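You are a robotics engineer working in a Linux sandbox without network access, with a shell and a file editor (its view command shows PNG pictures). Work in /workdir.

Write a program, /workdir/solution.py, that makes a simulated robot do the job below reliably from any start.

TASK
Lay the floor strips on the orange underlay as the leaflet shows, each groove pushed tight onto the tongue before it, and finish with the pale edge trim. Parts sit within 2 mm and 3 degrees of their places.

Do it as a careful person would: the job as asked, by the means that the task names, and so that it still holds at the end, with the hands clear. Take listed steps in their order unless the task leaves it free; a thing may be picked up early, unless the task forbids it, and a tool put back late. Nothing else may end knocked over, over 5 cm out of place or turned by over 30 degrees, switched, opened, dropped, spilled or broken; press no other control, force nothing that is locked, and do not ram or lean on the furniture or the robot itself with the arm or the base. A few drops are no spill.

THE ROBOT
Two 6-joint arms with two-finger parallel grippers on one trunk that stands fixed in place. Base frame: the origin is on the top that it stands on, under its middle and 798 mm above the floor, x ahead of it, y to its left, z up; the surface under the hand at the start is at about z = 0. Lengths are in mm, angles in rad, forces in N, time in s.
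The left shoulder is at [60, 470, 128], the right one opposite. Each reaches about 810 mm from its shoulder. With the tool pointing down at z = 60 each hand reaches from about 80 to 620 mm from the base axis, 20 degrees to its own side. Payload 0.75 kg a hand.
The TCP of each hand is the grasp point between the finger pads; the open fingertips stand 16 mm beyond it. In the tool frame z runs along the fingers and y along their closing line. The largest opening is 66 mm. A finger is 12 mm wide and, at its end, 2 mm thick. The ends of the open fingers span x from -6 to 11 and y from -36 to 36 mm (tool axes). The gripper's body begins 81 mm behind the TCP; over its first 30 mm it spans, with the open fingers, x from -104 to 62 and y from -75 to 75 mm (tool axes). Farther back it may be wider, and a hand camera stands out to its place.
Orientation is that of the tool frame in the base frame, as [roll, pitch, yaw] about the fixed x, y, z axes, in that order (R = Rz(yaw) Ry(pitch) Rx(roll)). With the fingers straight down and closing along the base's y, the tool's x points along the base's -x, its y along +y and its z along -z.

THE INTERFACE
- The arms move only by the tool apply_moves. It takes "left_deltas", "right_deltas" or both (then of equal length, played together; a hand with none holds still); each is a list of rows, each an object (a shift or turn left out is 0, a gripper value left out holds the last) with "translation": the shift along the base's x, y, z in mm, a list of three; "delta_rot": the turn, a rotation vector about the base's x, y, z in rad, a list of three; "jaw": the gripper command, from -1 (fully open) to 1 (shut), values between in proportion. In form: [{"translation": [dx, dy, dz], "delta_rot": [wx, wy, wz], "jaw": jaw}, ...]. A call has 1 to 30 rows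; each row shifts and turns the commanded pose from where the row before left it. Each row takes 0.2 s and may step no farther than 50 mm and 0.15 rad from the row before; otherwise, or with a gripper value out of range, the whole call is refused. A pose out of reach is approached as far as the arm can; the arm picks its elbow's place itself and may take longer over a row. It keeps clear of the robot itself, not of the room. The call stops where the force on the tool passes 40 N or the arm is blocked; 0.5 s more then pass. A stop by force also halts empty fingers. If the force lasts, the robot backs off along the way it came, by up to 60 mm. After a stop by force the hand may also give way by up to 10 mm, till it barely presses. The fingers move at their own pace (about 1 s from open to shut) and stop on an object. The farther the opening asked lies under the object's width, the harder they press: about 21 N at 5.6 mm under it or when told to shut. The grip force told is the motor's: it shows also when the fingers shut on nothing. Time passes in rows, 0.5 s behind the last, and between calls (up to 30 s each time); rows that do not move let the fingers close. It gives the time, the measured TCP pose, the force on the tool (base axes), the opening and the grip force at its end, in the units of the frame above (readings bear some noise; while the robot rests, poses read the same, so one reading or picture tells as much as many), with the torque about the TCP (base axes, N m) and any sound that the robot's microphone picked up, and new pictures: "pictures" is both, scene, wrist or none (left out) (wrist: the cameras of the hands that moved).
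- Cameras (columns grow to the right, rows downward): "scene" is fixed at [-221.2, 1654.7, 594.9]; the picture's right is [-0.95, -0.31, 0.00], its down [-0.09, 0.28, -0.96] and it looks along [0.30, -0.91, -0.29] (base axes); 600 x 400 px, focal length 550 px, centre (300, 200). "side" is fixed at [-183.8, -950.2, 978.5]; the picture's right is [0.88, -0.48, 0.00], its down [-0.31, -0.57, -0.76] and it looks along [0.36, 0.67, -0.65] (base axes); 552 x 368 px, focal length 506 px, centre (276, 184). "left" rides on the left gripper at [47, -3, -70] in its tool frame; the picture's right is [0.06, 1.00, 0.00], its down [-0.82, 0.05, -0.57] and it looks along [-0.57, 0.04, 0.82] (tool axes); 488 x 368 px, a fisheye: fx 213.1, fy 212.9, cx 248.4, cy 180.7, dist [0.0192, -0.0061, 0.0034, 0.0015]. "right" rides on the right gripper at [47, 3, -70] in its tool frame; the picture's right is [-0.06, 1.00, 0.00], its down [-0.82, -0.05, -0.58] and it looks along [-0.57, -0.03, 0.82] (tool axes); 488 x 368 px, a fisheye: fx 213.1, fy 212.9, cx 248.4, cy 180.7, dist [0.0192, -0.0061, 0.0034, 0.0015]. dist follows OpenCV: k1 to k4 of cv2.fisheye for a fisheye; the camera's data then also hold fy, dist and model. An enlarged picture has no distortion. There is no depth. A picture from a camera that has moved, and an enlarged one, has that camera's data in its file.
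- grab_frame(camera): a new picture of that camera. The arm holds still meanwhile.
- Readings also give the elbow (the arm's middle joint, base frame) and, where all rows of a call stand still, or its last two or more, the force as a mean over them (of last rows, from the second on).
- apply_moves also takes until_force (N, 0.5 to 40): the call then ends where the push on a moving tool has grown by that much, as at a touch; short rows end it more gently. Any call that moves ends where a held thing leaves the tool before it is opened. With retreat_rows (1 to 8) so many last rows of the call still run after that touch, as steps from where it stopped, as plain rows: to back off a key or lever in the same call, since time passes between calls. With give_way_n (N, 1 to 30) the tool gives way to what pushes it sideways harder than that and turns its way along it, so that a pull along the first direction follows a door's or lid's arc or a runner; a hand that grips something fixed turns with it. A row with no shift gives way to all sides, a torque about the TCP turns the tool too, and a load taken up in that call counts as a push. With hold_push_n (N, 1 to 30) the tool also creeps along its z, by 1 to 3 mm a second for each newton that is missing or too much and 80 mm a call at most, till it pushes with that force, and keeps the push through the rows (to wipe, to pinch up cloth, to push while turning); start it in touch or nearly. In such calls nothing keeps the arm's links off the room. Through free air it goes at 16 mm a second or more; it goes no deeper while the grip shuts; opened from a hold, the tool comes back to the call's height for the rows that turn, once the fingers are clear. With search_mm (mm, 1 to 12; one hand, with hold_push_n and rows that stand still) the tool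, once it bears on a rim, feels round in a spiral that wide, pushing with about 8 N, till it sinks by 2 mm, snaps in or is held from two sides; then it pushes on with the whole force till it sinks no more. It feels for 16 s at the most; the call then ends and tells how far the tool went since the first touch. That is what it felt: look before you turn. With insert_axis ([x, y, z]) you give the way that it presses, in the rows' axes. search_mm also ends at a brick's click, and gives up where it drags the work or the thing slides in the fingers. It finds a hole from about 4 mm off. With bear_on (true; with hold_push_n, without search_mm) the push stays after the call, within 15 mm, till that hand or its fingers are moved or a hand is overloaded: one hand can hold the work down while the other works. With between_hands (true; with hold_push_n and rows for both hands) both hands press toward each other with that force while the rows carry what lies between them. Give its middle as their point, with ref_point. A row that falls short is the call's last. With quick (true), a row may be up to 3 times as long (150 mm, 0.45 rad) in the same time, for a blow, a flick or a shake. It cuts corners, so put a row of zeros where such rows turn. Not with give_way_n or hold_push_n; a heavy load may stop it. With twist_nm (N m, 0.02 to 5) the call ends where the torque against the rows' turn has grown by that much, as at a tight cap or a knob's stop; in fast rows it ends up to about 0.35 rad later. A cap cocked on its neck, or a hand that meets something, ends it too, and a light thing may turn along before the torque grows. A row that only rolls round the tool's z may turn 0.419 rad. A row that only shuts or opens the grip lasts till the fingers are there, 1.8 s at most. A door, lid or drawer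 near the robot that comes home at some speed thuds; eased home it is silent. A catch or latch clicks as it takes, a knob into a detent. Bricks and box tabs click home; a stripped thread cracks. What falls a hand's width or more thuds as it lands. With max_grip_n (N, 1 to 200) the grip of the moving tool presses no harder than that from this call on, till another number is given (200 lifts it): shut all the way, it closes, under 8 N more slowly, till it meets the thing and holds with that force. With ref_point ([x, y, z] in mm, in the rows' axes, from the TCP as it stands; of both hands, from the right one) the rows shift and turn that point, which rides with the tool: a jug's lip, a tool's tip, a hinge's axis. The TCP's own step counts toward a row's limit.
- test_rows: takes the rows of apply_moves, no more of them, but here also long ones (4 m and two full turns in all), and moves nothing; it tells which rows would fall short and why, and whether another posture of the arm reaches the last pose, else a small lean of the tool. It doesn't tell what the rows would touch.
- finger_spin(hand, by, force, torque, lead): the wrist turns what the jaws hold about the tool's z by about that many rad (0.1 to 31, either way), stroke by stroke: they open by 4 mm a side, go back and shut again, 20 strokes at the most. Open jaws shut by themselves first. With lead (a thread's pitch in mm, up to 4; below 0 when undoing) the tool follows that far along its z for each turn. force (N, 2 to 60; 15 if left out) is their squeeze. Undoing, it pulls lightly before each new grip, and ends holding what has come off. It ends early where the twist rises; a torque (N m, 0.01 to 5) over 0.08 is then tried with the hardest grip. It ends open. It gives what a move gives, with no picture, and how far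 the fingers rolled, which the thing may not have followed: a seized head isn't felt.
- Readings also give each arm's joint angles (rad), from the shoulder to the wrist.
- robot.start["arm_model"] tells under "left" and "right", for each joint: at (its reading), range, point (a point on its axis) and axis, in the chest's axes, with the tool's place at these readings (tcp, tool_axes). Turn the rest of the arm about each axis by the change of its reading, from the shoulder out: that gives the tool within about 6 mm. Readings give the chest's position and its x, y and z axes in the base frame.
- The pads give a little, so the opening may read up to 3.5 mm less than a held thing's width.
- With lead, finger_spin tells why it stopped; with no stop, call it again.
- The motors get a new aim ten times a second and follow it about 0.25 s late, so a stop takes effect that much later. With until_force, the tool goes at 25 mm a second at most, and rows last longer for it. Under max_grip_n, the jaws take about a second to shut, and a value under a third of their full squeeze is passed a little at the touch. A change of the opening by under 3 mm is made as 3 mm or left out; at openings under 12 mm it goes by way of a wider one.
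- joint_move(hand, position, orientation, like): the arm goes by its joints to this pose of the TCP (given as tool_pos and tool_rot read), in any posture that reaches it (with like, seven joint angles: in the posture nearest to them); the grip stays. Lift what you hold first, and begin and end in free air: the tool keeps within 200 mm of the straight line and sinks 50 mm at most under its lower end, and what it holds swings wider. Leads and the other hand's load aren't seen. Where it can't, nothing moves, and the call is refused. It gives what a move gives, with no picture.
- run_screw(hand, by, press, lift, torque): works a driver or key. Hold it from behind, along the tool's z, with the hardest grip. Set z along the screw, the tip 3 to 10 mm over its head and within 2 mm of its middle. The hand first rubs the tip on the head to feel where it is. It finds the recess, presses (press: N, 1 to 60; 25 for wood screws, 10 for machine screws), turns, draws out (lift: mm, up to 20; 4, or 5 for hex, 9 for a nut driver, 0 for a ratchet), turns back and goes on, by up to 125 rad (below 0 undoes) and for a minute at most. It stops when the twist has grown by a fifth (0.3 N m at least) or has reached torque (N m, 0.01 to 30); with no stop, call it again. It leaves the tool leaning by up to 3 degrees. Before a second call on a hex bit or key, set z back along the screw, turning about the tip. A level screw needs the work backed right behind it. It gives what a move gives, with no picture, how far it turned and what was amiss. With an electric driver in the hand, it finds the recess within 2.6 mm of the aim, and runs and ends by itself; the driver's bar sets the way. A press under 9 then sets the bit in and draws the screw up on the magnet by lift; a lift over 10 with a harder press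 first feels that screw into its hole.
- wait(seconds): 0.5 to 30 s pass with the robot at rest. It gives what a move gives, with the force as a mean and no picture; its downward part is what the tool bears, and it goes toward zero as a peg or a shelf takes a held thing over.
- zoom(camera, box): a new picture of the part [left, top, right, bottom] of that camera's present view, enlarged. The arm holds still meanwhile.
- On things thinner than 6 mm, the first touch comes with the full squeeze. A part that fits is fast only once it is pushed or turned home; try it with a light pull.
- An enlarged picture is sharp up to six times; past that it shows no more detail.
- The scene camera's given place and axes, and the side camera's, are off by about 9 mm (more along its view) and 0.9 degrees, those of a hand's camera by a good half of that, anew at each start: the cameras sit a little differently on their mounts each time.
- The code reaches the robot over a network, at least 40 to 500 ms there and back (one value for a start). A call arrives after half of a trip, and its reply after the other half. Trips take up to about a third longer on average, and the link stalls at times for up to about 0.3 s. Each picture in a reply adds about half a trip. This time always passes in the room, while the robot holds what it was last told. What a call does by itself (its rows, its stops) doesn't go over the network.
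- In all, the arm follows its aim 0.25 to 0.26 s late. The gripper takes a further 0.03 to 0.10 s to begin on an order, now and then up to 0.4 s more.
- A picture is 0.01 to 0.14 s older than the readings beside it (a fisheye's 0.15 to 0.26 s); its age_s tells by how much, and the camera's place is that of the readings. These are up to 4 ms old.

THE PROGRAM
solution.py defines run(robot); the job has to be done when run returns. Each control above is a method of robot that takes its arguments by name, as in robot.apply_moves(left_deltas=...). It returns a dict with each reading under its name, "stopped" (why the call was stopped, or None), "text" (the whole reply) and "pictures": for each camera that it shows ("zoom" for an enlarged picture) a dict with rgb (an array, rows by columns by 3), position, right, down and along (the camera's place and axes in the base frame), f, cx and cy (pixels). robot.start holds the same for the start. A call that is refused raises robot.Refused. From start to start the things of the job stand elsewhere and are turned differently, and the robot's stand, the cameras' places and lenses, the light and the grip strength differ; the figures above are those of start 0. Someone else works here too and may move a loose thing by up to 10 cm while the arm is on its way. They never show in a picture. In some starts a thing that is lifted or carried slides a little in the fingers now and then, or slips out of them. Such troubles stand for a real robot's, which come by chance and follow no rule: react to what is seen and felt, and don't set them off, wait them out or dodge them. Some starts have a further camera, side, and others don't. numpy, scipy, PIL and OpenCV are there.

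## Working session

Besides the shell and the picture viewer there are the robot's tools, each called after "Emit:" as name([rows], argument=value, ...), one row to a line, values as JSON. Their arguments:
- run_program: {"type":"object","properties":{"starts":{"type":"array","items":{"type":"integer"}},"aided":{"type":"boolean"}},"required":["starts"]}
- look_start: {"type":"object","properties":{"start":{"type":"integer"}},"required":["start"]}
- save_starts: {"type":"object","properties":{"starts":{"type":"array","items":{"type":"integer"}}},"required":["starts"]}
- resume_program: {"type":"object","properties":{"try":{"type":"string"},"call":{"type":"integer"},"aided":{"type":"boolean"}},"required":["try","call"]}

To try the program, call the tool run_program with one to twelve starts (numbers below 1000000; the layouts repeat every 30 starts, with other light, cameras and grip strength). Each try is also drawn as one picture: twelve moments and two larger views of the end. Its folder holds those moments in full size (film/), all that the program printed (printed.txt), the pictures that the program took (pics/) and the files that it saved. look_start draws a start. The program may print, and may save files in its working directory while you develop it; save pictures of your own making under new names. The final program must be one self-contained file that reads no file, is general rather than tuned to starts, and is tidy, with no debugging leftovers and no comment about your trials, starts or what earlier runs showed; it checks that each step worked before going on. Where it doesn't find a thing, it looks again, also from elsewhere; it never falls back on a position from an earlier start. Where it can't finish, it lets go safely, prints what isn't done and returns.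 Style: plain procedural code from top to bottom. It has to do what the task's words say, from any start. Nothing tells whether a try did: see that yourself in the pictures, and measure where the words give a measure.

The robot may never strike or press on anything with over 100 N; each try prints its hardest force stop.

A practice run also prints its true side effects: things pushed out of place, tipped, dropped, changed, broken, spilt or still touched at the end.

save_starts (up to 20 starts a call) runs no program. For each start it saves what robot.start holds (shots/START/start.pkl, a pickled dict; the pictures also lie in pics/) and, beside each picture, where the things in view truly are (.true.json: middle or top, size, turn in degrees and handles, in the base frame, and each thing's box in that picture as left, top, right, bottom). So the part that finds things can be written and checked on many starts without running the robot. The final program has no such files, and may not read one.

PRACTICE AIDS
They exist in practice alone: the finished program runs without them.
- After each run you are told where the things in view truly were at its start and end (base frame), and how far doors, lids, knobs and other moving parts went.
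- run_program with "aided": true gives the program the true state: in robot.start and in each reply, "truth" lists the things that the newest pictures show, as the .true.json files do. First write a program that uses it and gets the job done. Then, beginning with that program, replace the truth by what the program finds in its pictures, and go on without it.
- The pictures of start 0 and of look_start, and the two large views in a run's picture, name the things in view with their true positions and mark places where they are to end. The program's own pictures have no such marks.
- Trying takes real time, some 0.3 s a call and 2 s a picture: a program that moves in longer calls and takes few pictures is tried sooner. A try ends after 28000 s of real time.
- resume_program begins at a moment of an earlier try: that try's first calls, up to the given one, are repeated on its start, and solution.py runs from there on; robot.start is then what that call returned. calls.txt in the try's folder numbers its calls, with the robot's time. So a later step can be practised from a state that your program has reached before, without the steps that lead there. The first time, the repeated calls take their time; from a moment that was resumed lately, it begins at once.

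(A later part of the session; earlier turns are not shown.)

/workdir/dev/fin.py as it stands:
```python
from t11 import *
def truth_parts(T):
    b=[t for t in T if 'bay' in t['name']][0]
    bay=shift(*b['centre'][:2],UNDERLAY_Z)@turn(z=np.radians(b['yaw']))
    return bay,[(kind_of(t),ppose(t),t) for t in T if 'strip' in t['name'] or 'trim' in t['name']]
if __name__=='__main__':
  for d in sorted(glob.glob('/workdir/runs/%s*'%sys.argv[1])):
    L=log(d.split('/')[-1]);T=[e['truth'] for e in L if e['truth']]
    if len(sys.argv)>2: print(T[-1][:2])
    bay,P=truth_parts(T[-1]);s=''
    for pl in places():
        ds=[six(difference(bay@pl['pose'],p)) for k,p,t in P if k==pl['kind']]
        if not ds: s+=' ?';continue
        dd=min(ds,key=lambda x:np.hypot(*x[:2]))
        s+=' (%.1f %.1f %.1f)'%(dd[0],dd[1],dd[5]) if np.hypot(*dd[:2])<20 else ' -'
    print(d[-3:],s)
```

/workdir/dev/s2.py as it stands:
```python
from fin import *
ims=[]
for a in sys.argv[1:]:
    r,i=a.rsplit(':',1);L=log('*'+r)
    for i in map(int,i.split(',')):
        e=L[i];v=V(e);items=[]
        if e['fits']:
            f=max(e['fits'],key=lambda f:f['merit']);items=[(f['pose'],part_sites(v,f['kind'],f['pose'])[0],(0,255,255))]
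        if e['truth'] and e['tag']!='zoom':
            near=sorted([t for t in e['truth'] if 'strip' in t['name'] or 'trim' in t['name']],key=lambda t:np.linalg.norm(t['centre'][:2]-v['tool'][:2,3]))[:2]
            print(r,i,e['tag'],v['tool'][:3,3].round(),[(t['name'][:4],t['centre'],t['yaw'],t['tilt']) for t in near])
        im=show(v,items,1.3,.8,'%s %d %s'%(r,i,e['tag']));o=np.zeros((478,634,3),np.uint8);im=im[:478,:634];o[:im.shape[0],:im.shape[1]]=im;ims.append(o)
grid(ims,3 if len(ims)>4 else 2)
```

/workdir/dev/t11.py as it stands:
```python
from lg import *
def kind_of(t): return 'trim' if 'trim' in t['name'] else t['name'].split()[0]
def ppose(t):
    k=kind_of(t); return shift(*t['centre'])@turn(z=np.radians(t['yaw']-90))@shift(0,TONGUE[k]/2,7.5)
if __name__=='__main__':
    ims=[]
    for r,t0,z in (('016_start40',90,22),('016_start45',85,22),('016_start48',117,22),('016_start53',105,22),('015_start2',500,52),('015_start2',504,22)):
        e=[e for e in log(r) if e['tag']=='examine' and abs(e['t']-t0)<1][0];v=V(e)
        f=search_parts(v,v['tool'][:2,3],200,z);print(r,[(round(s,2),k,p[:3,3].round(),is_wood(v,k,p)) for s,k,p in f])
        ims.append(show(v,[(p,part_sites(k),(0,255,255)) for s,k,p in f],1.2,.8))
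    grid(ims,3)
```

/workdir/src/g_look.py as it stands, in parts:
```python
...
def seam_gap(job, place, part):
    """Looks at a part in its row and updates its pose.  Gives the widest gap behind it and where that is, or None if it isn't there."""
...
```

Emit:
run_program(starts=[204,205,206,207,208,209,233,240,242,247,251,263], aided=true)

```text
start 204: the program ran to its end; ended at 984 s after 668 calls; force stops 0; side effects: none; picture: runs/024_start204/film.png
truly, at the start (base frame, mm): sample bay middle [350.0, -30.0, 36.0], turned -90.0 degrees; long floor strip middle [290.0, -243.0, 17.0], turned -92.0 degrees; long floor strip middle [290.0, -323.0, 17.0], turned -89.0 degrees; short floor strip middle [352.0, 253.0, 17.0], turned 158.0 degrees; long floor strip middle [301.0, -451.0, 17.0], turned 61.0 degrees; short floor strip middle [295.0, 337.0, 17.0], turned -92.0 degrees; long floor strip middle [460.0, -243.0, 17.0], turned -89.0 degrees; long floor strip middle [460.0, -323.0, 17.0], turned -92.0 degrees; short floor strip middle [343.0, 453.0, 8.0], turned -47.0 degrees; long floor strip middle [483.0, -407.0, 17.0], turned -81.0 degrees; short floor strip middle [457.0, 386.0, 17.0], turned -75.0 degrees; pale edge trim middle [365.0, 175.0, 17.0], turned -90.0 degrees; grey work board middle [495.0, -30.0, 5.0], turned -90.0 degrees
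truly, at the end (base frame, mm): sample bay middle [351.0, -30.0, 36.0], turned -90.0 degrees; long floor strip middle [284.0, -29.0, 40.0], turned 0.0 degrees; long floor strip middle [419.0, 41.0, 40.0], turned 0.0 degrees; short floor strip middle [374.0, -133.0, 40.0], turned 0.0 degrees; long floor strip middle [329.0, 41.0, 40.0], turned 0.0 degrees; short floor strip middle [374.0, 76.0, 40.0], turned 0.0 degrees; long floor strip middle [419.0, -99.0, 40.0], turned 0.0 degrees; long floor strip middle [374.0, -29.0, 40.0], turned 0.0 degrees; short floor strip middle [284.0, -135.0, 40.0], turned 0.0 degrees; long floor strip middle [329.0, -99.0, 40.0], turned 0.0 degrees; short floor strip middle [284.0, 76.0, 40.0], turned 0.0 degrees; pale edge trim middle [250.0, -30.0, 40.0], turned 0.0 degrees

start 205: the program ran to its end; ended at 1514 s after 848 calls; force stops 0; side effects: none; picture: runs/024_start205/film.png
truly, at the start (base frame, mm): sample bay middle [351.0, -30.0, 36.0], turned -90.0 degrees; long floor strip middle [290.0, -243.0, 17.0], turned -92.0 degrees; long floor strip middle [290.0, -323.0, 17.0], turned -89.0 degrees; short floor strip middle [504.0, 234.0, 17.0], turned -78.0 degrees; long floor strip middle [303.0, -430.0, 17.0], turned -63.0 degrees; short floor strip middle [322.0, 404.0, 16.0], turned 2.0 degrees; long floor strip middle [460.0, -243.0, 17.0], turned -89.0 degrees; long floor strip middle [460.0, -323.0, 17.0], turned -92.0 degrees; short floor strip middle [306.0, 280.0, 17.0], turned 145.0 degrees; long floor strip middle [499.0, -450.0, 17.0], turned 151.0 degrees; short floor strip middle [399.0, 377.0, 17.0], turned 88.0 degrees; pale edge trim middle [365.0, 175.0, 17.0], turned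 -90.0 degrees; grey work board middle [495.0, -30.0, 5.0], turned -90.0 degrees; leaflet middle [684.0, -30.0, 142.0], turned -90.0 degrees
truly, at the end (base frame, mm): sample bay middle [351.0, -29.0, 36.0], turned -90.0 degrees; long floor strip middle [374.0, -28.0, 40.0], turned 0.0 degrees; long floor strip middle [329.0, 41.0, 40.0], turned 0.0 degrees; short floor strip middle [284.0, 76.0, 40.0], turned 0.0 degrees; long floor strip middle [284.0, -28.0, 40.0], turned 0.0 degrees; short floor strip middle [284.0, -135.0, 40.0], turned 0.0 degrees; long floor strip middle [419.0, 42.0, 40.0], turned 0.0 degrees; long floor strip middle [329.0, -99.0, 40.0], turned 0.0 degrees; short floor strip middle [374.0, 77.0, 40.0], turned 0.0 degrees; long floor strip middle [419.0, -98.0, 40.0], turned 0.0 degrees; short floor strip middle [374.0, -133.0, 40.0], turned 0.0 degrees; pale edge trim middle [250.0, -30.0, 40.0], turned 0.0 degrees

start 206: the program ran to its end; ended at 872 s after 639 calls; force stops 0; side effects: none; picture: runs/024_start206/film.png
truly, at the start (base frame, mm): sample bay middle [350.0, -30.0, 36.0], turned -90.0 degrees; long floor strip middle [290.0, -243.0, 17.0], turned -92.0 degrees; long floor strip middle [290.0, -323.0, 17.0], turned -89.0 degrees; short floor strip middle [509.0, 289.0, 17.0], turned -150.0 degrees; long floor strip middle [304.0, -452.0, 17.0], turned -59.0 degrees; short floor strip middle [355.0, 420.0, 13.0], turned -118.0 degrees; long floor strip middle [460.0, -243.0, 17.0], turned -89.0 degrees; long floor strip middle [460.0, -323.0, 17.0], turned -92.0 degrees; short floor strip middle [405.0, 257.0, 17.0], turned -89.0 degrees; long floor strip middle [440.0, -461.0,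 16.0], turned 174.0 degrees; short floor strip middle [499.0, 178.0, 17.0], turned -71.0 degrees; pale edge trim middle [286.0, 170.0, 17.0], turned -85.0 degrees; grey work board middle [495.0, -30.0, 5.0], turned -90.0 degrees; leaflet middle [684.0, -30.0, 142.0], turned -90.0 degrees
truly, at the end (base frame, mm): sample bay middle [351.0, -29.0, 36.0], turned -90.0 degrees; long floor strip middle [329.0, 41.0, 40.0], turned 0.0 degrees; long floor strip middle [373.0, -29.0, 40.0], turned 0.0 degrees; short floor strip middle [373.0, -135.0, 40.0], turned 0.0 degrees; long floor strip middle [283.0, -28.0, 40.0], turned 0.0 degrees; short floor strip middle [374.0, 76.0, 40.0], turned 0.0 degrees; long floor strip middle [328.0, -99.0, 40.0], turned 0.0 degrees; long floor strip middle [419.0, 41.0, 40.0], turned 0.0 degrees; short floor strip middle [283.0, -135.0, 40.0], turned 0.0 degrees; long floor strip middle [418.0, -99.0, 40.0], turned 0.0 degrees; short floor strip middle [284.0, 76.0, 40.0], turned 0.0 degrees; pale edge trim middle [249.0, -30.0, 40.0], turned 0.0 degrees

start 207: the program ran to its end; ended at 1659 s after 1140 calls; force stops 0; side effects: none; picture: runs/024_start207/film.png
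truly, at the start (base frame, mm): sample bay middle [306.0, -29.0, 36.0], turned 165.0 degrees; long floor strip middle [290.0, -243.0, 17.0], turned -92.0 degrees; long floor strip middle [290.0, -323.0, 17.0], turned -89.0 degrees; short floor strip middle [288.0, 289.0, 17.0], turned -116.0 degrees; long floor strip middle [267.0, -455.0, 17.0], turned 36.0 degrees; short floor strip middle [456.0, 352.0, 17.0], turned -108.0 degrees; long floor strip middle [460.0, -243.0, 17.0], turned -89.0 degrees; long floor strip middle [460.0, -323.0, 17.0], turned -92.0 degrees; short floor strip middle [393.0, 259.0, 17.0], turned 133.0 degrees; long floor strip middle [556.0, -432.0, 17.0], turned -179.0 degrees; short floor strip middle [351.0, 411.0, 14.0], turned -75.0 degrees; pale edge trim middle [365.0, 175.0, 17.0], turned -90.0 degrees; grey work board middle [495.0, -30.0, 5.0], turned -90.0 degrees; leaflet middle [684.0, -30.0, 142.0], turned -90.0 degrees
truly, at the end (base frame, mm): sample bay middle [307.0, -32.0, 36.0], turned 165.0 degrees; long floor strip middle [290.0, -243.0, 17.0], turned -92.0 degrees; long floor strip middle [290.0, -323.0, 17.0], turned -89.0 degrees; short floor strip middle [288.0, 289.0, 17.0], turned -116.0 degrees; long floor strip middle [267.0, -455.0, 17.0], turned 36.0 degrees; short floor strip middle [403.0, -80.0, 40.0], turned -105.0 degrees; long floor strip middle [358.0, -115.0, 40.0], turned -105.0 degrees; long floor strip middle [302.0, -54.0, 40.0], turned -105.0 degrees; short floor strip middle [200.0, -26.0, 40.0], turned -105.0 degrees; long floor strip middle [223.0, -79.0, 40.0], turned -105.0 degrees; short floor strip middle [365.0, 47.0, 40.0], turned -15.0 degrees; pale edge trim middle [365.0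, 175.0, 17.0], turned -90.0 degrees
Not done: the short part of row 2 is not in its place.
Not done: the long part of row 3 is not in its place.
Not done: the long part of row 3 is not in its place.
Not done: the short part of row 4 is not in its place.
Not done: the long part of row 4 is not in its place.
Not done: the short part of row 4 is not in its place.
Not done: the trim part of row 5 is not in its place.

start 208: the program ran to its end; ended at 884 s after 610 calls; force stops 0; side effects: none; picture: runs/024_start208/film.png
truly, at the start (base frame, mm): sample bay middle [350.0, -30.0, 36.0], turned -90.0 degrees; long floor strip middle [290.0, -243.0, 17.0], turned -92.0 degrees; long floor strip middle [290.0, -323.0, 17.0], turned -89.0 degrees; short floor strip middle [498.0, 318.0, 17.0], turned -142.0 degrees; long floor strip middle [298.0, -471.0, 15.0], turned -150.0 degrees; short floor strip middle [295.0, 337.0, 17.0], turned -92.0 degrees; long floor strip middle [460.0, -243.0, 17.0], turned -89.0 degrees; long floor strip middle [460.0, -323.0, 17.0], turned -92.0 degrees; short floor strip middle [374.0, 234.0, 17.0], turned -87.0 degrees; long floor strip middle [403.0, -441.0, 17.0], turned -178.0 degrees; short floor strip middle [293.0, 440.0, 8.0], turned -79.0 degrees; pale edge trim middle [365.0, 175.0, 17.0], turned -90.0 degrees; grey work board middle [495.0, -30.0, 5.0], turned -90.0 degrees; leaflet middle [684.0, -30.0, 142.0], turned -90.0 degrees
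truly, at the end (base frame, mm): sample bay middle [351.0, -29.0, 36.0], turned -90.0 degrees; long floor strip middle [284.0, -28.0, 40.0], turned 0.0 degrees; long floor strip middle [374.0, -29.0, 40.0], turned 0.0 degrees; short floor strip middle [374.0, 76.0, 40.0], turned 0.0 degrees; long floor strip middle [329.0, -99.0, 40.0], turned 0.0 degrees; short floor strip middle [373.0, -134.0, 40.0], turned 0.0 degrees; long floor strip middle [419.0, 41.0, 40.0], turned 0.0 degrees; long floor strip middle [419.0, -98.0, 40.0], turned 0.0 degrees; short floor strip middle [284.0, 76.0, 40.0], turned 0.0 degrees; long floor strip middle [329.0, 41.0, 40.0], turned 0.0 degrees; short floor strip middle [284.0, -135.0, 40.0], turned 0.0 degrees; pale edge trim middle [250.0, -30.0, 40.0], turned 0.0 degrees

start 209: the program ran to its end; ended at 900 s after 609 calls; force stops 0; side effects: none; picture: runs/024_start209/film.png
truly, at the start (base frame, mm): sample bay middle [350.0, -30.0, 36.0], turned -90.0 degrees; long floor strip middle [290.0, -243.0, 17.0], turned -92.0 degrees; long floor strip middle [290.0, -323.0, 17.0], turned -89.0 degrees; short floor strip middle [286.0, 421.0, 13.0], turned 112.0 degrees; long floor strip middle [317.0, -445.0, 17.0], turned 55.0 degrees; short floor strip middle [295.0, 337.0, 17.0], turned -92.0 degrees; long floor strip middle [460.0, -243.0, 17.0], turned -89.0 degrees; long floor strip middle [460.0, -323.0, 17.0], turned -92.0 degrees; short floor strip middle [346.0, 244.0, 17.0], turned 11.0 degrees; long floor strip middle [484.0, -434.0, 17.0], turned 151.0 degrees; short floor strip middle [453.0, 352.0, 17.0], turned 155.0 degrees; pale edge trim middle [365.0, 175.0, 17.0], turned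 -90.0 degrees; grey work board middle [495.0, -30.0, 5.0], turned -90.0 degrees; leaflet middle [684.0, -30.0, 142.0], turned -90.0 degrees
truly, at the end (base frame, mm): sample bay middle [351.0, -29.0, 36.0], turned -90.0 degrees; long floor strip middle [329.0, -98.0, 40.0], turned 0.0 degrees; long floor strip middle [374.0, -28.0, 40.0], turned 0.0 degrees; short floor strip middle [284.0, -133.0, 40.0], turned 0.0 degrees; long floor strip middle [284.0, -28.0, 40.0], turned 0.0 degrees; short floor strip middle [284.0, 76.0, 40.0], turned 0.0 degrees; long floor strip middle [419.0, -99.0, 40.0], turned 0.0 degrees; long floor strip middle [419.0, 41.0, 40.0], turned 0.0 degrees; short floor strip middle [374.0, -135.0, 40.0], turned 0.0 degrees; long floor strip middle [329.0, 41.0, 40.0], turned 0.0 degrees; short floor strip middle [374.0, 76.0, 40.0], turned 0.0 degrees; pale edge trim middle [250.0, -30.0, 40.0], turned 0.0 degrees

start 233: the program ran to its end; ended at 1626 s after 1098 calls; force stops 0; side effects: none; picture: runs/024_start233/film.png
truly, at the start (base frame, mm): sample bay middle [376.0, -21.0, 36.0], turned -171.0 degrees; long floor strip middle [290.0, -243.0, 17.0], turned -92.0 degrees; long floor strip middle [290.0, -323.0, 17.0], turned -89.0 degrees; short floor strip middle [295.0, 257.0, 17.0], turned -92.0 degrees; long floor strip middle [298.0, -455.0, 17.0], turned 73.0 degrees; short floor strip middle [309.0, 408.0, 15.0], turned -171.0 degrees; long floor strip middle [460.0, -243.0, 17.0], turned -89.0 degrees; long floor strip middle [460.0, -323.0, 17.0], turned -92.0 degrees; short floor strip middle [422.0, 303.0, 17.0], turned -180.0 degrees; long floor strip middle [531.0, -437.0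, 17.0], turned 128.0 degrees; short floor strip middle [431.0, 429.0, 13.0], turned -154.0 degrees; pale edge trim middle [365.0, 175.0, 17.0], turned -90.0 degrees; grey work board middle [495.0, -30.0, 5.0], turned -90.0 degrees; leaflet middle [684.0, -30.0, 142.0], turned -90.0 degrees
truly, at the end (base frame, mm): sample bay middle [377.0, -22.0, 36.0], turned -171.0 degrees; long floor strip middle [290.0, -243.0, 17.0], turned -92.0 degrees; long floor strip middle [290.0, -323.0, 17.0], turned -89.0 degrees; short floor strip middle [295.0, 257.0, 17.0], turned -92.0 degrees; long floor strip middle [298.0, -455.0, 17.0], turned 73.0 degrees; short floor strip middle [363.0, 68.0, 40.0], turned -80.0 degrees; long floor strip middle [381.0, -44.0, 40.0], turned -81.0 degrees; long floor strip middle [318.0, -100.0, 40.0], turned -81.0 degrees; short floor strip middle [278.0, -60.0, 40.0], turned -81.0 degrees; long floor strip middle [457.0, -77.0, 40.0], turned -81.0 degrees; short floor strip middle [485.0, -27.0, 40.0], turned -81.0 degrees; pale edge trim middle [365.0, 175.0, 17.0], turned -90.0 degrees
Not done: the short part of row 2 is not in its place.
Not done: the long part of row 3 is not in its place.
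Not done: the long part of row 3 is not in its place.
Not done: the short part of row 4 is not in its place.
Not done: the long part of row 4 is not in its place.
Not done: the short part of row 4 is not in its place.
Not done: the trim part of row 5 is not in its place.

start 240: the program ran to its end; ended at 853 s after 631 calls; force stops 0; side effects: none; picture: runs/024_start240/film.png
truly, at the start (base frame, mm): sample bay middle [318.0, 24.0, 36.0], turned -82.0 degrees; long floor strip middle [290.0, -193.0, 17.0], turned -92.0 degrees; long floor strip middle [290.0, -273.0, 17.0], turned -89.0 degrees; short floor strip middle [298.0, 507.0, 8.0], turned 92.0 degrees; long floor strip middle [290.0, -353.0, 17.0], turned -89.0 degrees; short floor strip middle [304.0, 321.0, 17.0], turned 117.0 degrees; long floor strip middle [460.0, -193.0, 17.0], turned -89.0 degrees; long floor strip middle [460.0, -273.0, 17.0], turned -92.0 degrees; short floor strip middle [463.0, 335.0, 17.0], turned -3.0 degrees; long floor strip middle [457.0, -396.0, 17.0], turned 38.0 degrees; short floor strip middle [418.0, 433.0, 17.0], turned 87.0 degrees; pale edge trim middle [365.0, 225.0, 17.0], turned -90.0 degrees; grey work board middle [495.0, 20.0, 5.0], turned -90.0 degrees; leaflet middle [684.0, 20.0, 142.0], turned -90.0 degrees
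truly, at the end (base frame, mm): sample bay middle [318.0, 24.0, 36.0], turned -82.0 degrees; long floor strip middle [306.0, -48.0, 40.0], turned 8.0 degrees; long floor strip middle [340.0, 29.0, 40.0], turned 8.0 degrees; short floor strip middle [267.0, -90.0, 40.0], turned 8.0 degrees; long floor strip middle [251.0, 15.0, 40.0], turned 8.0 degrees; short floor strip middle [236.0, 119.0, 40.0], turned 8.0 degrees; long floor strip middle [285.0, 91.0, 40.0], turned 8.0 degrees; long floor strip middle [374.0, 104.0, 40.0], turned 8.0 degrees; short floor strip middle [356.0, -77.0, 40.0], turned 8.0 degrees; long floor strip middle [395.0, -34.0, 40.0], turned 8.0 degrees; short floor strip middle [325.0, 132.0, 40.0], turned 8.0 degrees; pale edge trim middle [218.0, 9.0, 40.0], turned 8.0 degrees

start 242: the program ran to its end; ended at 841 s after 580 calls; force stops 0; side effects: none; picture: runs/024_start242/film.png
truly, at the start (base frame, mm): sample bay middle [350.0, -30.0, 36.0], turned -90.0 degrees; long floor strip middle [290.0, -243.0, 17.0], turned -92.0 degrees; long floor strip middle [290.0, -323.0, 17.0], turned -89.0 degrees; short floor strip middle [326.0, 257.0, 17.0], turned 56.0 degrees; long floor strip middle [278.0, -462.0, 16.0], turned 5.0 degrees; short floor strip middle [470.0, 248.0, 17.0], turned -70.0 degrees; long floor strip middle [460.0, -243.0, 17.0], turned -89.0 degrees; long floor strip middle [460.0, -323.0, 17.0], turned -92.0 degrees; short floor strip middle [446.0, 424.0, 13.0], turned 105.0 degrees; long floor strip middle [528.0, -472.0, 14.0], turned -97.0 degrees; short floor strip middle [285.0, 390.0, 17.0], turned -38.0 degrees; pale edge trim middle [365.0, 175.0, 17.0], turned -90.0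 degrees; grey work board middle [495.0, -30.0, 5.0], turned -90.0 degrees; leaflet middle [684.0, -30.0, 142.0], turned -90.0 degrees
truly, at the end (base frame, mm): sample bay middle [351.0, -29.0, 36.0], turned -90.0 degrees; long floor strip middle [328.0, -99.0, 40.0], turned 0.0 degrees; long floor strip middle [418.0, -99.0, 40.0], turned 0.0 degrees; short floor strip middle [374.0, 76.0, 40.0], turned 0.0 degrees; long floor strip middle [329.0, 41.0, 40.0], turned 0.0 degrees; short floor strip middle [373.0, -135.0, 40.0], turned 0.0 degrees; long floor strip middle [373.0, -29.0, 40.0], turned 0.0 degrees; long floor strip middle [419.0, 41.0, 40.0], turned 0.0 degrees; short floor strip middle [284.0, 76.0, 40.0], turned 0.0 degrees; long floor strip middle [283.0, -29.0, 40.0], turned 0.0 degrees; short floor strip middle [283.0, -135.0, 40.0], turned 0.0 degrees; pale edge trim middle [249.0, -30.0, 40.0], turned 0.0 degrees

start 247: the program ran to its end; ended at 924 s after 612 calls; force stops 0; side effects: none; picture: runs/024_start247/film.png
truly, at the start (base frame, mm): sample bay middle [350.0, -30.0, 36.0], turned -90.0 degrees; long floor strip middle [290.0, -243.0, 17.0], turned -92.0 degrees; long floor strip middle [290.0, -323.0, 17.0], turned -89.0 degrees; short floor strip middle [284.0, 429.0, 13.0], turned -142.0 degrees; long floor strip middle [330.0, -454.0, 17.0], turned 1.0 degrees; short floor strip middle [293.0, 312.0, 17.0], turned -95.0 degrees; long floor strip middle [460.0, -243.0, 17.0], turned -89.0 degrees; long floor strip middle [460.0, -323.0, 17.0], turned -92.0 degrees; short floor strip middle [431.0, 469.0, 8.0], turned -48.0 degrees; long floor strip middle [455.0, -447.0, 17.0], turned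 -155.0 degrees; short floor strip middle [470.0, 263.0, 17.0], turned 167.0 degrees; pale edge trim middle [281.0, 226.0, 17.0], turned 83.0 degrees; grey work board middle [495.0, -30.0, 5.0], turned -90.0 degrees; leaflet middle [684.0, -30.0, 142.0], turned -90.0 degrees
truly, at the end (base frame, mm): sample bay middle [351.0, -29.0, 36.0], turned -90.0 degrees; long floor strip middle [329.0, -99.0, 40.0], turned 0.0 degrees; long floor strip middle [329.0, 41.0, 40.0], turned 0.0 degrees; short floor strip middle [283.0, -135.0, 40.0], turned 0.0 degrees; long floor strip middle [284.0, -29.0, 40.0], turned 0.0 degrees; short floor strip middle [373.0, -133.0, 40.0], turned 0.0 degrees; long floor strip middle [419.0, -98.0, 40.0], turned 0.0 degrees; long floor strip middle [419.0, 41.0, 40.0], turned 0.0 degrees; short floor strip middle [284.0, 76.0, 40.0], turned 0.0 degrees; long floor strip middle [374.0, -29.0, 40.0], turned 0.0 degrees; short floor strip middle [374.0, 76.0, 40.0], turned 0.0 degrees; pale edge trim middle [250.0, -30.0, 40.0], turned 0.0 degrees

start 251: the program ran to its end; ended at 1775 s after 979 calls; force stops 0; side effects: none; picture: runs/024_start251/film.png
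truly, at the start (base frame, mm): sample bay middle [291.0, -37.0, 36.0], turned 4.0 degrees; long floor strip middle [290.0, -243.0, 17.0], turned -92.0 degrees; long floor strip middle [290.0, -323.0, 17.0], turned -89.0 degrees; short floor strip middle [295.0, 282.0, 17.0], turned -92.0 degrees; long floor strip middle [335.0, -462.0, 16.0], turned -162.0 degrees; short floor strip middle [435.0, 423.0, 13.0], turned -172.0 degrees; long floor strip middle [460.0, -243.0, 17.0], turned -89.0 degrees; long floor strip middle [460.0, -323.0, 17.0], turned -92.0 degrees; short floor strip middle [322.0, 414.0, 13.0], turned -101.0 degrees; long floor strip middle [478.0, -419.0, 17.0], turned 99.0 degrees; short floor strip middle [468.0, 288.0, 17.0], turned 150.0 degrees; pale edge trim middle [365.0, 175.0, 17.0], turned -90.0 degrees; grey work board middle [495.0, -30.0, 5.0], turned -90.0 degrees; leaflet middle [684.0, -30.0, 142.0], turned -90.0 degrees
truly, at the end (base frame, mm): sample bay middle [291.0, -36.0, 36.0], turned 4.0 degrees; long floor strip middle [289.0, -14.0, 40.0], turned 94.0 degrees; long floor strip middle [222.0, -63.0, 40.0], turned 94.0 degrees; short floor strip middle [401.0, -96.0, 40.0], turned 94.0 degrees; long floor strip middle [295.0, -103.0, 40.0], turned 94.0 degrees; short floor strip middle [190.0, -111.0, 40.0], turned 94.0 degrees; long floor strip middle [216.0, 27.0, 40.0], turned 94.0 degrees; long floor strip middle [357.0, 36.0, 40.0], turned 94.0 degrees; short floor strip middle [394.0, -7.0, 40.0], turned 94.0 degrees; long floor strip middle [363.0, -54.0, 40.0], turned 94.0 degrees; short floor strip middle [184.0, -21.0, 40.0], turned 94.0 degrees; pale edge trim middle [298.0, -137.0, 40.0], turned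 94.0 degrees

start 263: the program ran to its end; ended at 806 s after 605 calls; force stops 0; side effects: none; picture: runs/024_start263/film.png
truly, at the start (base frame, mm): sample bay middle [376.0, -21.0, 36.0], turned -171.0 degrees; long floor strip middle [290.0, -243.0, 17.0], turned -92.0 degrees; long floor strip middle [290.0, -323.0, 17.0], turned -89.0 degrees; short floor strip middle [295.0, 257.0, 17.0], turned -92.0 degrees; long floor strip middle [298.0, -455.0, 17.0], turned 73.0 degrees; short floor strip middle [309.0, 408.0, 15.0], turned -171.0 degrees; long floor strip middle [460.0, -243.0, 17.0], turned -89.0 degrees; long floor strip middle [460.0, -323.0, 17.0], turned -92.0 degrees; short floor strip middle [422.0, 303.0, 17.0], turned -180.0 degrees; long floor strip middle [531.0, -437.0, 17.0], turned 128.0 degrees; short floor strip middle [431.0, 429.0, 13.0], turned -154.0 degrees; pale edge trim middle [365.0, 175.0, 17.0], turned -90.0 degrees; grey work board middle [495.0, -30.0, 5.0], turned -90.0 degrees; leaflet middle [684.0, -30.0, 142.0], turned -90.0 degrees
truly, at the end (base frame, mm): sample bay middle [376.0, -21.0, 36.0], turned -171.0 degrees; long floor strip middle [442.0, 12.0, 40.0], turned -81.0 degrees; long floor strip middle [380.0, -43.0, 40.0], turned -81.0 degrees; short floor strip middle [484.0, -27.0, 40.0], turned -81.0 degrees; long floor strip middle [366.0, 46.0, 40.0], turned -81.0 degrees; short floor strip middle [470.0, 62.0, 40.0], turned -81.0 degrees; long floor strip middle [318.0, -99.0, 40.0], turned -81.0 degrees; long floor strip middle [456.0, -77.0, 40.0], turned -81.0 degrees; short floor strip middle [276.0, -60.0, 40.0], turned -81.0 degrees; long floor strip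 middle [303.0, -10.0, 40.0], turned -81.0 degrees; short floor strip middle [263.0, 29.0, 40.0], turned -81.0 degrees; pale edge trim middle [361.0, 79.0, 40.0], turned -81.0 degrees
```

```bash
cd /workdir/runs; for s in 207 233; do echo "== $s"; grep -nE "^t[0-9]+ lay" 024_start$s/out.txt | cut -c1-90; n=$(grep -nE "^t[0-9]+ lay" 024_start$s/out.txt | sed -n 4p | cut -d: -f1); tail -n +$n 024_start$s/out.txt | grep -vE "\. fit|\. [rl] [fT]|tongue_side|upside|\. bay" | cut -c1-170 | sed 's/ cpu.*//' | head -24; done
```

```text
== 207
82:t151 lay {long [-70.0 69.5 15.0 y0]} -> True #96 v23 cpu3
143:t214 lay {long [70.0 69.5 15.0 y0]} -> True #139 v29 cpu2
204:t278 lay {short [-105.0 24.5 15.0 y0]} -> True #183 v35 cpu2
263:t328 lay {long [0.0 24.5 15.0 y0]} -> True #223 v41 cpu3
1991:t1655 lay {short [105.0 24.5 15.0 y0]} -> False #1137 v197 cpu64
t328 lay {long [0.0 24.5 15.0 y0]} -> True #223 v41
t333  examine {short [401.4 261.5 25.2 y43] s0.83} -> True #227 v43
t333  plan {short [400.4 260.3 24.0 y43] s1.00} {short [105.0 24.5 15.0 y0]} -> (left [-0.0 -2.5 2.0 y180] None) #227 v43
t346  pick left {short [400.4 260.3 24.0 y43] s1.00} [-0.0 -2.5 2.0 y180] -> [0.5 -2.5 0.4 y180] #237 v44
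t356   hover left {short [105.0 24.5 15.0 y0]} [0.5 -2.5 0.4 y180] [111.0 6.5 23.8 y0] -> [-0.8 -3.0 1.1 y-180] #241 v45
t365   insert left {short [105.0 24.5 15.0 y0]} [-0.8 -3.0 1.1 y-180] -> True #249 v45
t368  bring left {short [400.4 260.3 24.0 y43] s1.00} {short [105.0 24.5 15.0 y0]} [0.5 -2.5 0.4 y180] None -> True #251 v45
t370  look_back left {short [209.4 -9.2 47.0 y165] s1.00} -> True #253 v46
t383   push {short [105.0 24.5 15.0 y0]} 0.00 15.59 1 -> None #264 v46
t386    widest_gap {short [105.0 24.5 15.0 y0]} -> (0.08 0.00 { }) #267 v47
t388    widest_gap {short [105.0 24.5 15.0 y0]} -> (0.09 -6.67 { }) #269 v48
t388   seam_gap {short [105.0 24.5 15.0 y0]} {short [207.5 -11.2 45.3 y164] s1.00} -> None #269 v48
t388  push_home {short [105.0 24.5 15.0 y0]} {short [207.5 -11.2 45.3 y164] s1.00} -> None #269 v48
t426    tumbled 0.23(219,24,42 t13) 0.22(167,-159,63 t13) 0.20(224,-159,71 t13) 0.18(205,-20,38 t2)
t426   trace_tumbled {short [207.5 -11.2 45.3 y164] s1.00} False -> False #286 v55
t448  examine {short [207.5 -11.2 45.3 y164] s1.00} -> False #290 v57
t448    LOST [207.3 -11.2  37.8] tilt 1  awk 3 | true [200.0, -24.0, 40.0] y-195 tilt 0
t466  examine {short [361.4 411.6 21.2 y14] s0.70} -> True #295 v60
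t466    FOUND [363.9 409.5  13.2] tilt 13  awk 0 | true [351.0, 411.0, 14.0] y-165 tilt 14
t466  plan {short [363.8 411.2 20.5 y-166] s1.00} {short [105.0 24.5 15.0 y0]} -> (left [0.0 -2.5 2.0 y-0] None) #295 v60
t480  pick left {short [363.8 411.2 20.5 y-166] s1.00} [0.0 -2.5 2.0 y-0] -> [-0.1 -2.5 -0.4 y-0] #305 v61
t485   hover left {short [105.0 24.5 15.0 y0]} [-0.1 -2.5 -0.4 y-0] [111.0 6.5 23.8 y0] -> [-0.0 -2.9 0.3 y0] #308 v62
t489   insert left {short [105.0 24.5 15.0 y0]} [-0.0 -2.9 0.3 y0] -> False #310 v62
t491   hover left {short [105.0 24.5 15.0 y0]} [-0.0 -2.9 0.3 y0] [111.0 6.5 23.8 y0] -> [-1.0 -3.5 -0.6 y1] #313 v63
== 233
89:t160 lay {long [-70.0 69.5 15.0 y0]} -> True #100 v24 cpu2
151:t220 lay {long [70.0 69.5 15.0 y0]} -> True #143 v30 cpu3
258:t340 lay {short [-105.0 24.5 15.0 y0]} -> True #221 v40 cpu4
354:t431 lay {long [0.0 24.5 15.0 y0]} -> True #291 v53 cpu11
1996:t1621 lay {short [105.0 24.5 15.0 y0]} -> False #1095 v209 cpu57
t431 lay {long [0.0 24.5 15.0 y0]} -> True #291 v53
t438  examine {short [430.4 297.8 25.1 y-91] s0.81} -> True #295 v55
t438  plan {short [429.7 299.1 25.8 y90] s1.00} {short [105.0 24.5 15.0 y0]} -> (left [-0.0 -2.5 2.0 y180] None) #295 v55
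t455  pick left {short [429.7 299.1 25.8 y90] s1.00} [-0.0 -2.5 2.0 y180] -> [-0.9 -2.5 -0.0 y180] #305 v56
t466   hover left {short [105.0 24.5 15.0 y0]} [-0.9 -2.5 -0.0 y180] [111.0 6.5 23.8 y0] -> [-0.9 -3.2 -0.4 y180] #309 v57
t477   insert left {short [105.0 24.5 15.0 y0]} [-0.9 -3.2 -0.4 y180] -> True #319 v57
t480  bring left {short [429.7 299.1 25.8 y90] s1.00} {short [105.0 24.5 15.0 y0]} [-0.9 -2.5 -0.0 y180] None -> True #321 v57
t481  look_back left {short [280.2 -47.4 47.0 y-171] s1.00} -> True #323 v58
t493   push {short [105.0 24.5 15.0 y0]} 0.00 16.46 1 -> None #333 v58
t503    widest_gap {short [105.0 24.5 15.0 y0]} -> (0.07 6.67 { }) #337 v59
t505    widest_gap {short [105.0 24.5 15.0 y0]} -> (0.08 -20.00 { }) #339 v60
t505   seam_gap {short [105.0 24.5 15.0 y0]} {short [281.0 -48.8 47.8 y-172] s1.00} -> None #339 v60
t505  push_home {short [105.0 24.5 15.0 y0]} {short [281.0 -48.8 47.8 y-172] s1.00} -> None #339 v60
t530    tumbled 0.36(181,-138,21 t5) 0.36(180,-69,20 t5) 0.34(275,-14,41 t9) 0.33(181,97,22 t13)
t530   trace_tumbled {short [281.0 -48.8 47.8 y-172] s1.00} False -> False #353 v67
t548  examine {short [281.0 -48.8 47.8 y-172] s1.00} -> False #357 v69
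t548    LOST [281.1 -48.8  40.3] tilt 0  awk 0 | true [277.0, -59.0, 40.0] y-171 tilt 0
t566  examine {short [317.1 403.7 22.3 y99] s0.80} -> True #363 v72
t566  plan {short [318.5 402.7 26.5 y100] s1.00} {short [105.0 24.5 15.0 y0]} -> (left [-0.0 -2.5 2.0 y180] None) #363 v72
t579  pick left {short [318.5 402.7 26.5 y100] s1.00} [-0.0 -2.5 2.0 y180] -> [0.9 -2.5 -0.8 y180] #373 v73
t590   hover left {short [105.0 24.5 15.0 y0]} [0.9 -2.5 -0.8 y180] [111.0 6.5 23.8 y0] -> [-2.3 -3.4 -0.3 y-180] #377 v74
t590   insert left {short [105.0 24.5 15.0 y0]} [-2.3 -3.4 -0.3 y-180] -> False #377 v74
t592   hover left {short [105.0 24.5 15.0 y0]} [-2.3 -3.4 -0.3 y-180] [111.0 6.5 23.8 y0] -> [-2.3 -3.3 0.2 y180] #379 v75
t592   insert left {short [105.0 24.5 15.0 y0]} [-2.3 -3.3 0.2 y180] -> False #379 v75
```

```bash
cd /workdir/dev; python3 -W ignore fin.py 024; python3 i1.py 024 | awk '{k=$1" "$3" "$4; c[k]++; if(c[k]<=3) print}' | head -40
```

```text
204  (-1.0 1.0 0.0) (-1.0 1.0 0.0) (-1.0 1.0 0.0) (-1.0 1.0 0.0) (-2.0 1.0 0.0) (-1.0 1.0 0.0) (-1.0 1.0 0.0) (-1.0 1.0 0.0) (-1.0 1.0 0.0) (0.0 1.0 0.0) (-0.0 1.0 0.0)
205  (-1.0 1.0 0.0) (-1.0 1.0 0.0) (-1.0 1.0 0.0) (-1.0 1.0 0.0) (-1.0 1.0 0.0) (0.0 1.0 0.0) (0.0 1.0 0.0) (0.0 1.0 0.0) (-1.0 1.0 0.0) (1.0 1.0 0.0) (1.0 1.0 0.0)
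206  (0.0 1.0 0.0) (0.0 0.0 0.0) (0.0 1.0 0.0) (0.0 0.0 0.0) (1.0 0.0 0.0) (0.0 1.0 0.0) (0.0 0.0 0.0) (0.0 1.0 0.0) (-1.0 0.0 0.0) (1.0 0.0 0.0) (1.0 0.0 0.0)
207  (-0.7 -0.0 0.0) (-1.0 0.1 0.0) (-0.2 -0.5 0.0) (-0.9 0.5 0.0) (-0.1 -0.1 0.0) - - - - - -
208  (0.0 1.0 0.0) (-1.0 1.0 0.0) (0.0 1.0 0.0) (0.0 1.0 0.0) (0.0 0.0 0.0) (0.0 1.0 0.0) (0.0 1.0 0.0) (0.0 1.0 0.0) (-1.0 1.0 0.0) (1.0 1.0 0.0) (1.0 1.0 0.0)
209  (0.0 1.0 0.0) (0.0 1.0 0.0) (0.0 1.0 0.0) (-1.0 1.0 0.0) (1.0 1.0 0.0) (0.0 1.0 0.0) (-1.0 1.0 0.0) (0.0 1.0 0.0) (-1.0 1.0 0.0) (-1.0 1.0 0.0) (1.0 1.0 0.0)
233  (-0.4 -0.2 -0.0) (0.5 0.8 -0.0) (-0.9 -0.2 -0.0) (-0.5 0.4 -0.0) (-1.3 0.0 -0.0) - - - - - -
240  (-1.4 -0.4 0.0) (-1.8 1.2 0.0) (-1.0 -0.0 0.0) (-1.9 0.5 0.0) (0.3 1.6 0.0) (-0.9 -0.4 0.0) (-0.4 1.1 0.0) (-0.5 0.0 0.0) (-0.4 0.4 0.0) (0.8 1.6 0.0) (0.9 0.9 0.0)
242  (0.0 1.0 0.0) (0.0 0.0 0.0) (0.0 1.0 0.0) (0.0 0.0 0.0) (1.0 0.0 0.0) (0.0 1.0 0.0) (0.0 0.0 0.0) (0.0 1.0 0.0) (-0.0 0.0 0.0) (1.0 0.0 0.0) (1.0 0.0 0.0)
247  (0.0 1.0 0.0) (-1.0 1.0 0.0) (0.0 1.0 0.0) (0.0 1.0 0.0) (-1.0 0.0 0.0) (0.0 1.0 0.0) (0.0 1.0 0.0) (0.0 1.0 0.0) (-0.0 1.0 0.0) (1.0 0.0 0.0) (1.0 1.0 0.0)
251  (-0.4 1.1 -0.0) (0.9 0.2 -0.0) (-0.7 0.4 -0.0) (-0.5 0.1 -0.0) (-0.2 -0.3 -0.0) (-0.7 0.9 -0.0) (0.6 0.0 -0.0) (-1.0 0.2 -0.0) (-0.7 0.9 -0.0) (0.5 0.5 -0.0) (-0.1 0.8 -0.0)
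263  (-0.3 0.8 -0.0) (-0.5 1.0 -0.0) (-0.7 0.8 -0.0) (-0.5 0.4 -0.0) (-0.1 0.9 -0.0) (-0.3 0.7 -0.0) (0.4 0.7 -0.0) (-0.8 0.7 -0.0) (-0.6 0.3 -0.0) (-1.2 0.9 -0.0) (-0.8 0.9 -0.0)
120 ok; percentiles z part, z tip, grip z
[[-0.6 -0.6 -3.6]
 [-0.1 -0.5 -2.7]
 [ 0.4 -0.1 -0.6]
 [ 1.4  0.9  0.4]
 [ 2.7  3.4  3.2]
 [ 4.4  6.6  5.5]
 [ 5.6 10.4  6.8]]
pick force [ 2.4   10.    14.74  16.454 17.   ]
tart205 t136 long [-70.0 False False nan nan 1.9 0
tart206 t450 short [105.0 False False nan nan 1.7 0
tart206 t452 short [105.0 False False nan nan 3.9 0
tart207 t489 short [105.0 False False nan nan 0.3 0
tart207 t494 short [105.0 False False nan nan -0.6 0
tart207 t502 short [105.0 False False nan nan -2.7 0
tart233 t590 short [105.0 False False nan nan -0.3 0
tart233 t592 short [105.0 False False nan nan 0.2 0
tart233 t593 short [105.0 False False nan nan 0.1 0
```

```bash
cd /workdir/dev; awk '{t=substr($1,2)+0} t>=384 && t<=388' ../runs/024_start207/out.txt | grep -E "\. (fit|bay)" | cut -c1-120; awk '{t=substr($1,2)+0} t>=500 && t<=505' ../runs/024_start233/out.txt | grep -E "\. (fit|bay)" | cut -c1-120; python3 -W ignore s2.py 024_start207:47 024_start233:59 024_start263:47 024_start242:47 | cut -c1-60; for d in ../runs/02[34]_*; do grep -c "seam_gap.*None" $d/out.txt; done | tr '\n' ' '
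```

```text
t386       . bay [ 0.3 -0.3  0.2] True
t386       . fit [ 0.6  0.2 -2.2  0.1  0.1 -0. ] s0.47 m13.0 False
t386       . fit [ 0.3  9.2 -1.5  0.4  0.2  0.1] s0.48 m10.4 False
t386       . fit [ 0.2 -0.3 -0.7 -0.1  0.1 -0. ] s0.16 m1.6 False
t388       . bay [-0.1 -0.3 -0. ] True
t388       . fit [ 0.2  0.8 -0.3 -0.1  0.  -0. ] s0.52 m14.6 False
t388       . fit [ 0.1  9.8  0.2  0.1  0.1 -0.5] s0.54 m11.4 False
t388       . fit [-0.   0.7 -0.  -0.1  0.1 -0.6] s0.17 m0.6 False
t503       . bay [-0.4 -0.3  1.1] True
t503       . fit [ 0.5 -0.6 -0.7 -0.1 -0.  -0.5] s0.51 m16.4 False
t503       . fit [ 0.6  8.5 -0.7 -0.1 -0.1 -0.3] s0.49 m13.3 False
t503       . fit [ 0.3  0.7 -0.1  0.1 -0.   0.4] s0.16 m2.1 False
t505       . bay [-0.2  0.3 -0. ] True
t505       . fit [ 0.5 -0.7 -0.9 -0.1  0.1 -0.7] s0.39 m14.3 False
t505       . fit [ 0.6  8.5 -0.9 -0.3 -0.  -0.5] s0.42 m11.6 False
t505       . fit [ 0.3  0.1 -0.4  0.1  0.2 -0.1] s0.17 m2.5 False
024_start207 47 widest_gap [205. -45. 120.] [('shor', [200.0
024_start233 59 widest_gap [286. -84. 122.] [('shor', [277.0
024_start263 47 hover [377. -32.  97.] [('long', [370.0, -27
024_start242 47 widest_gap [ 391. -136.  121.] [('shor', [37
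0 0 0 0 0 0 0 0 0 0 0 0 0 0 0 1 0 0 2 0 0 0 0 0 
```

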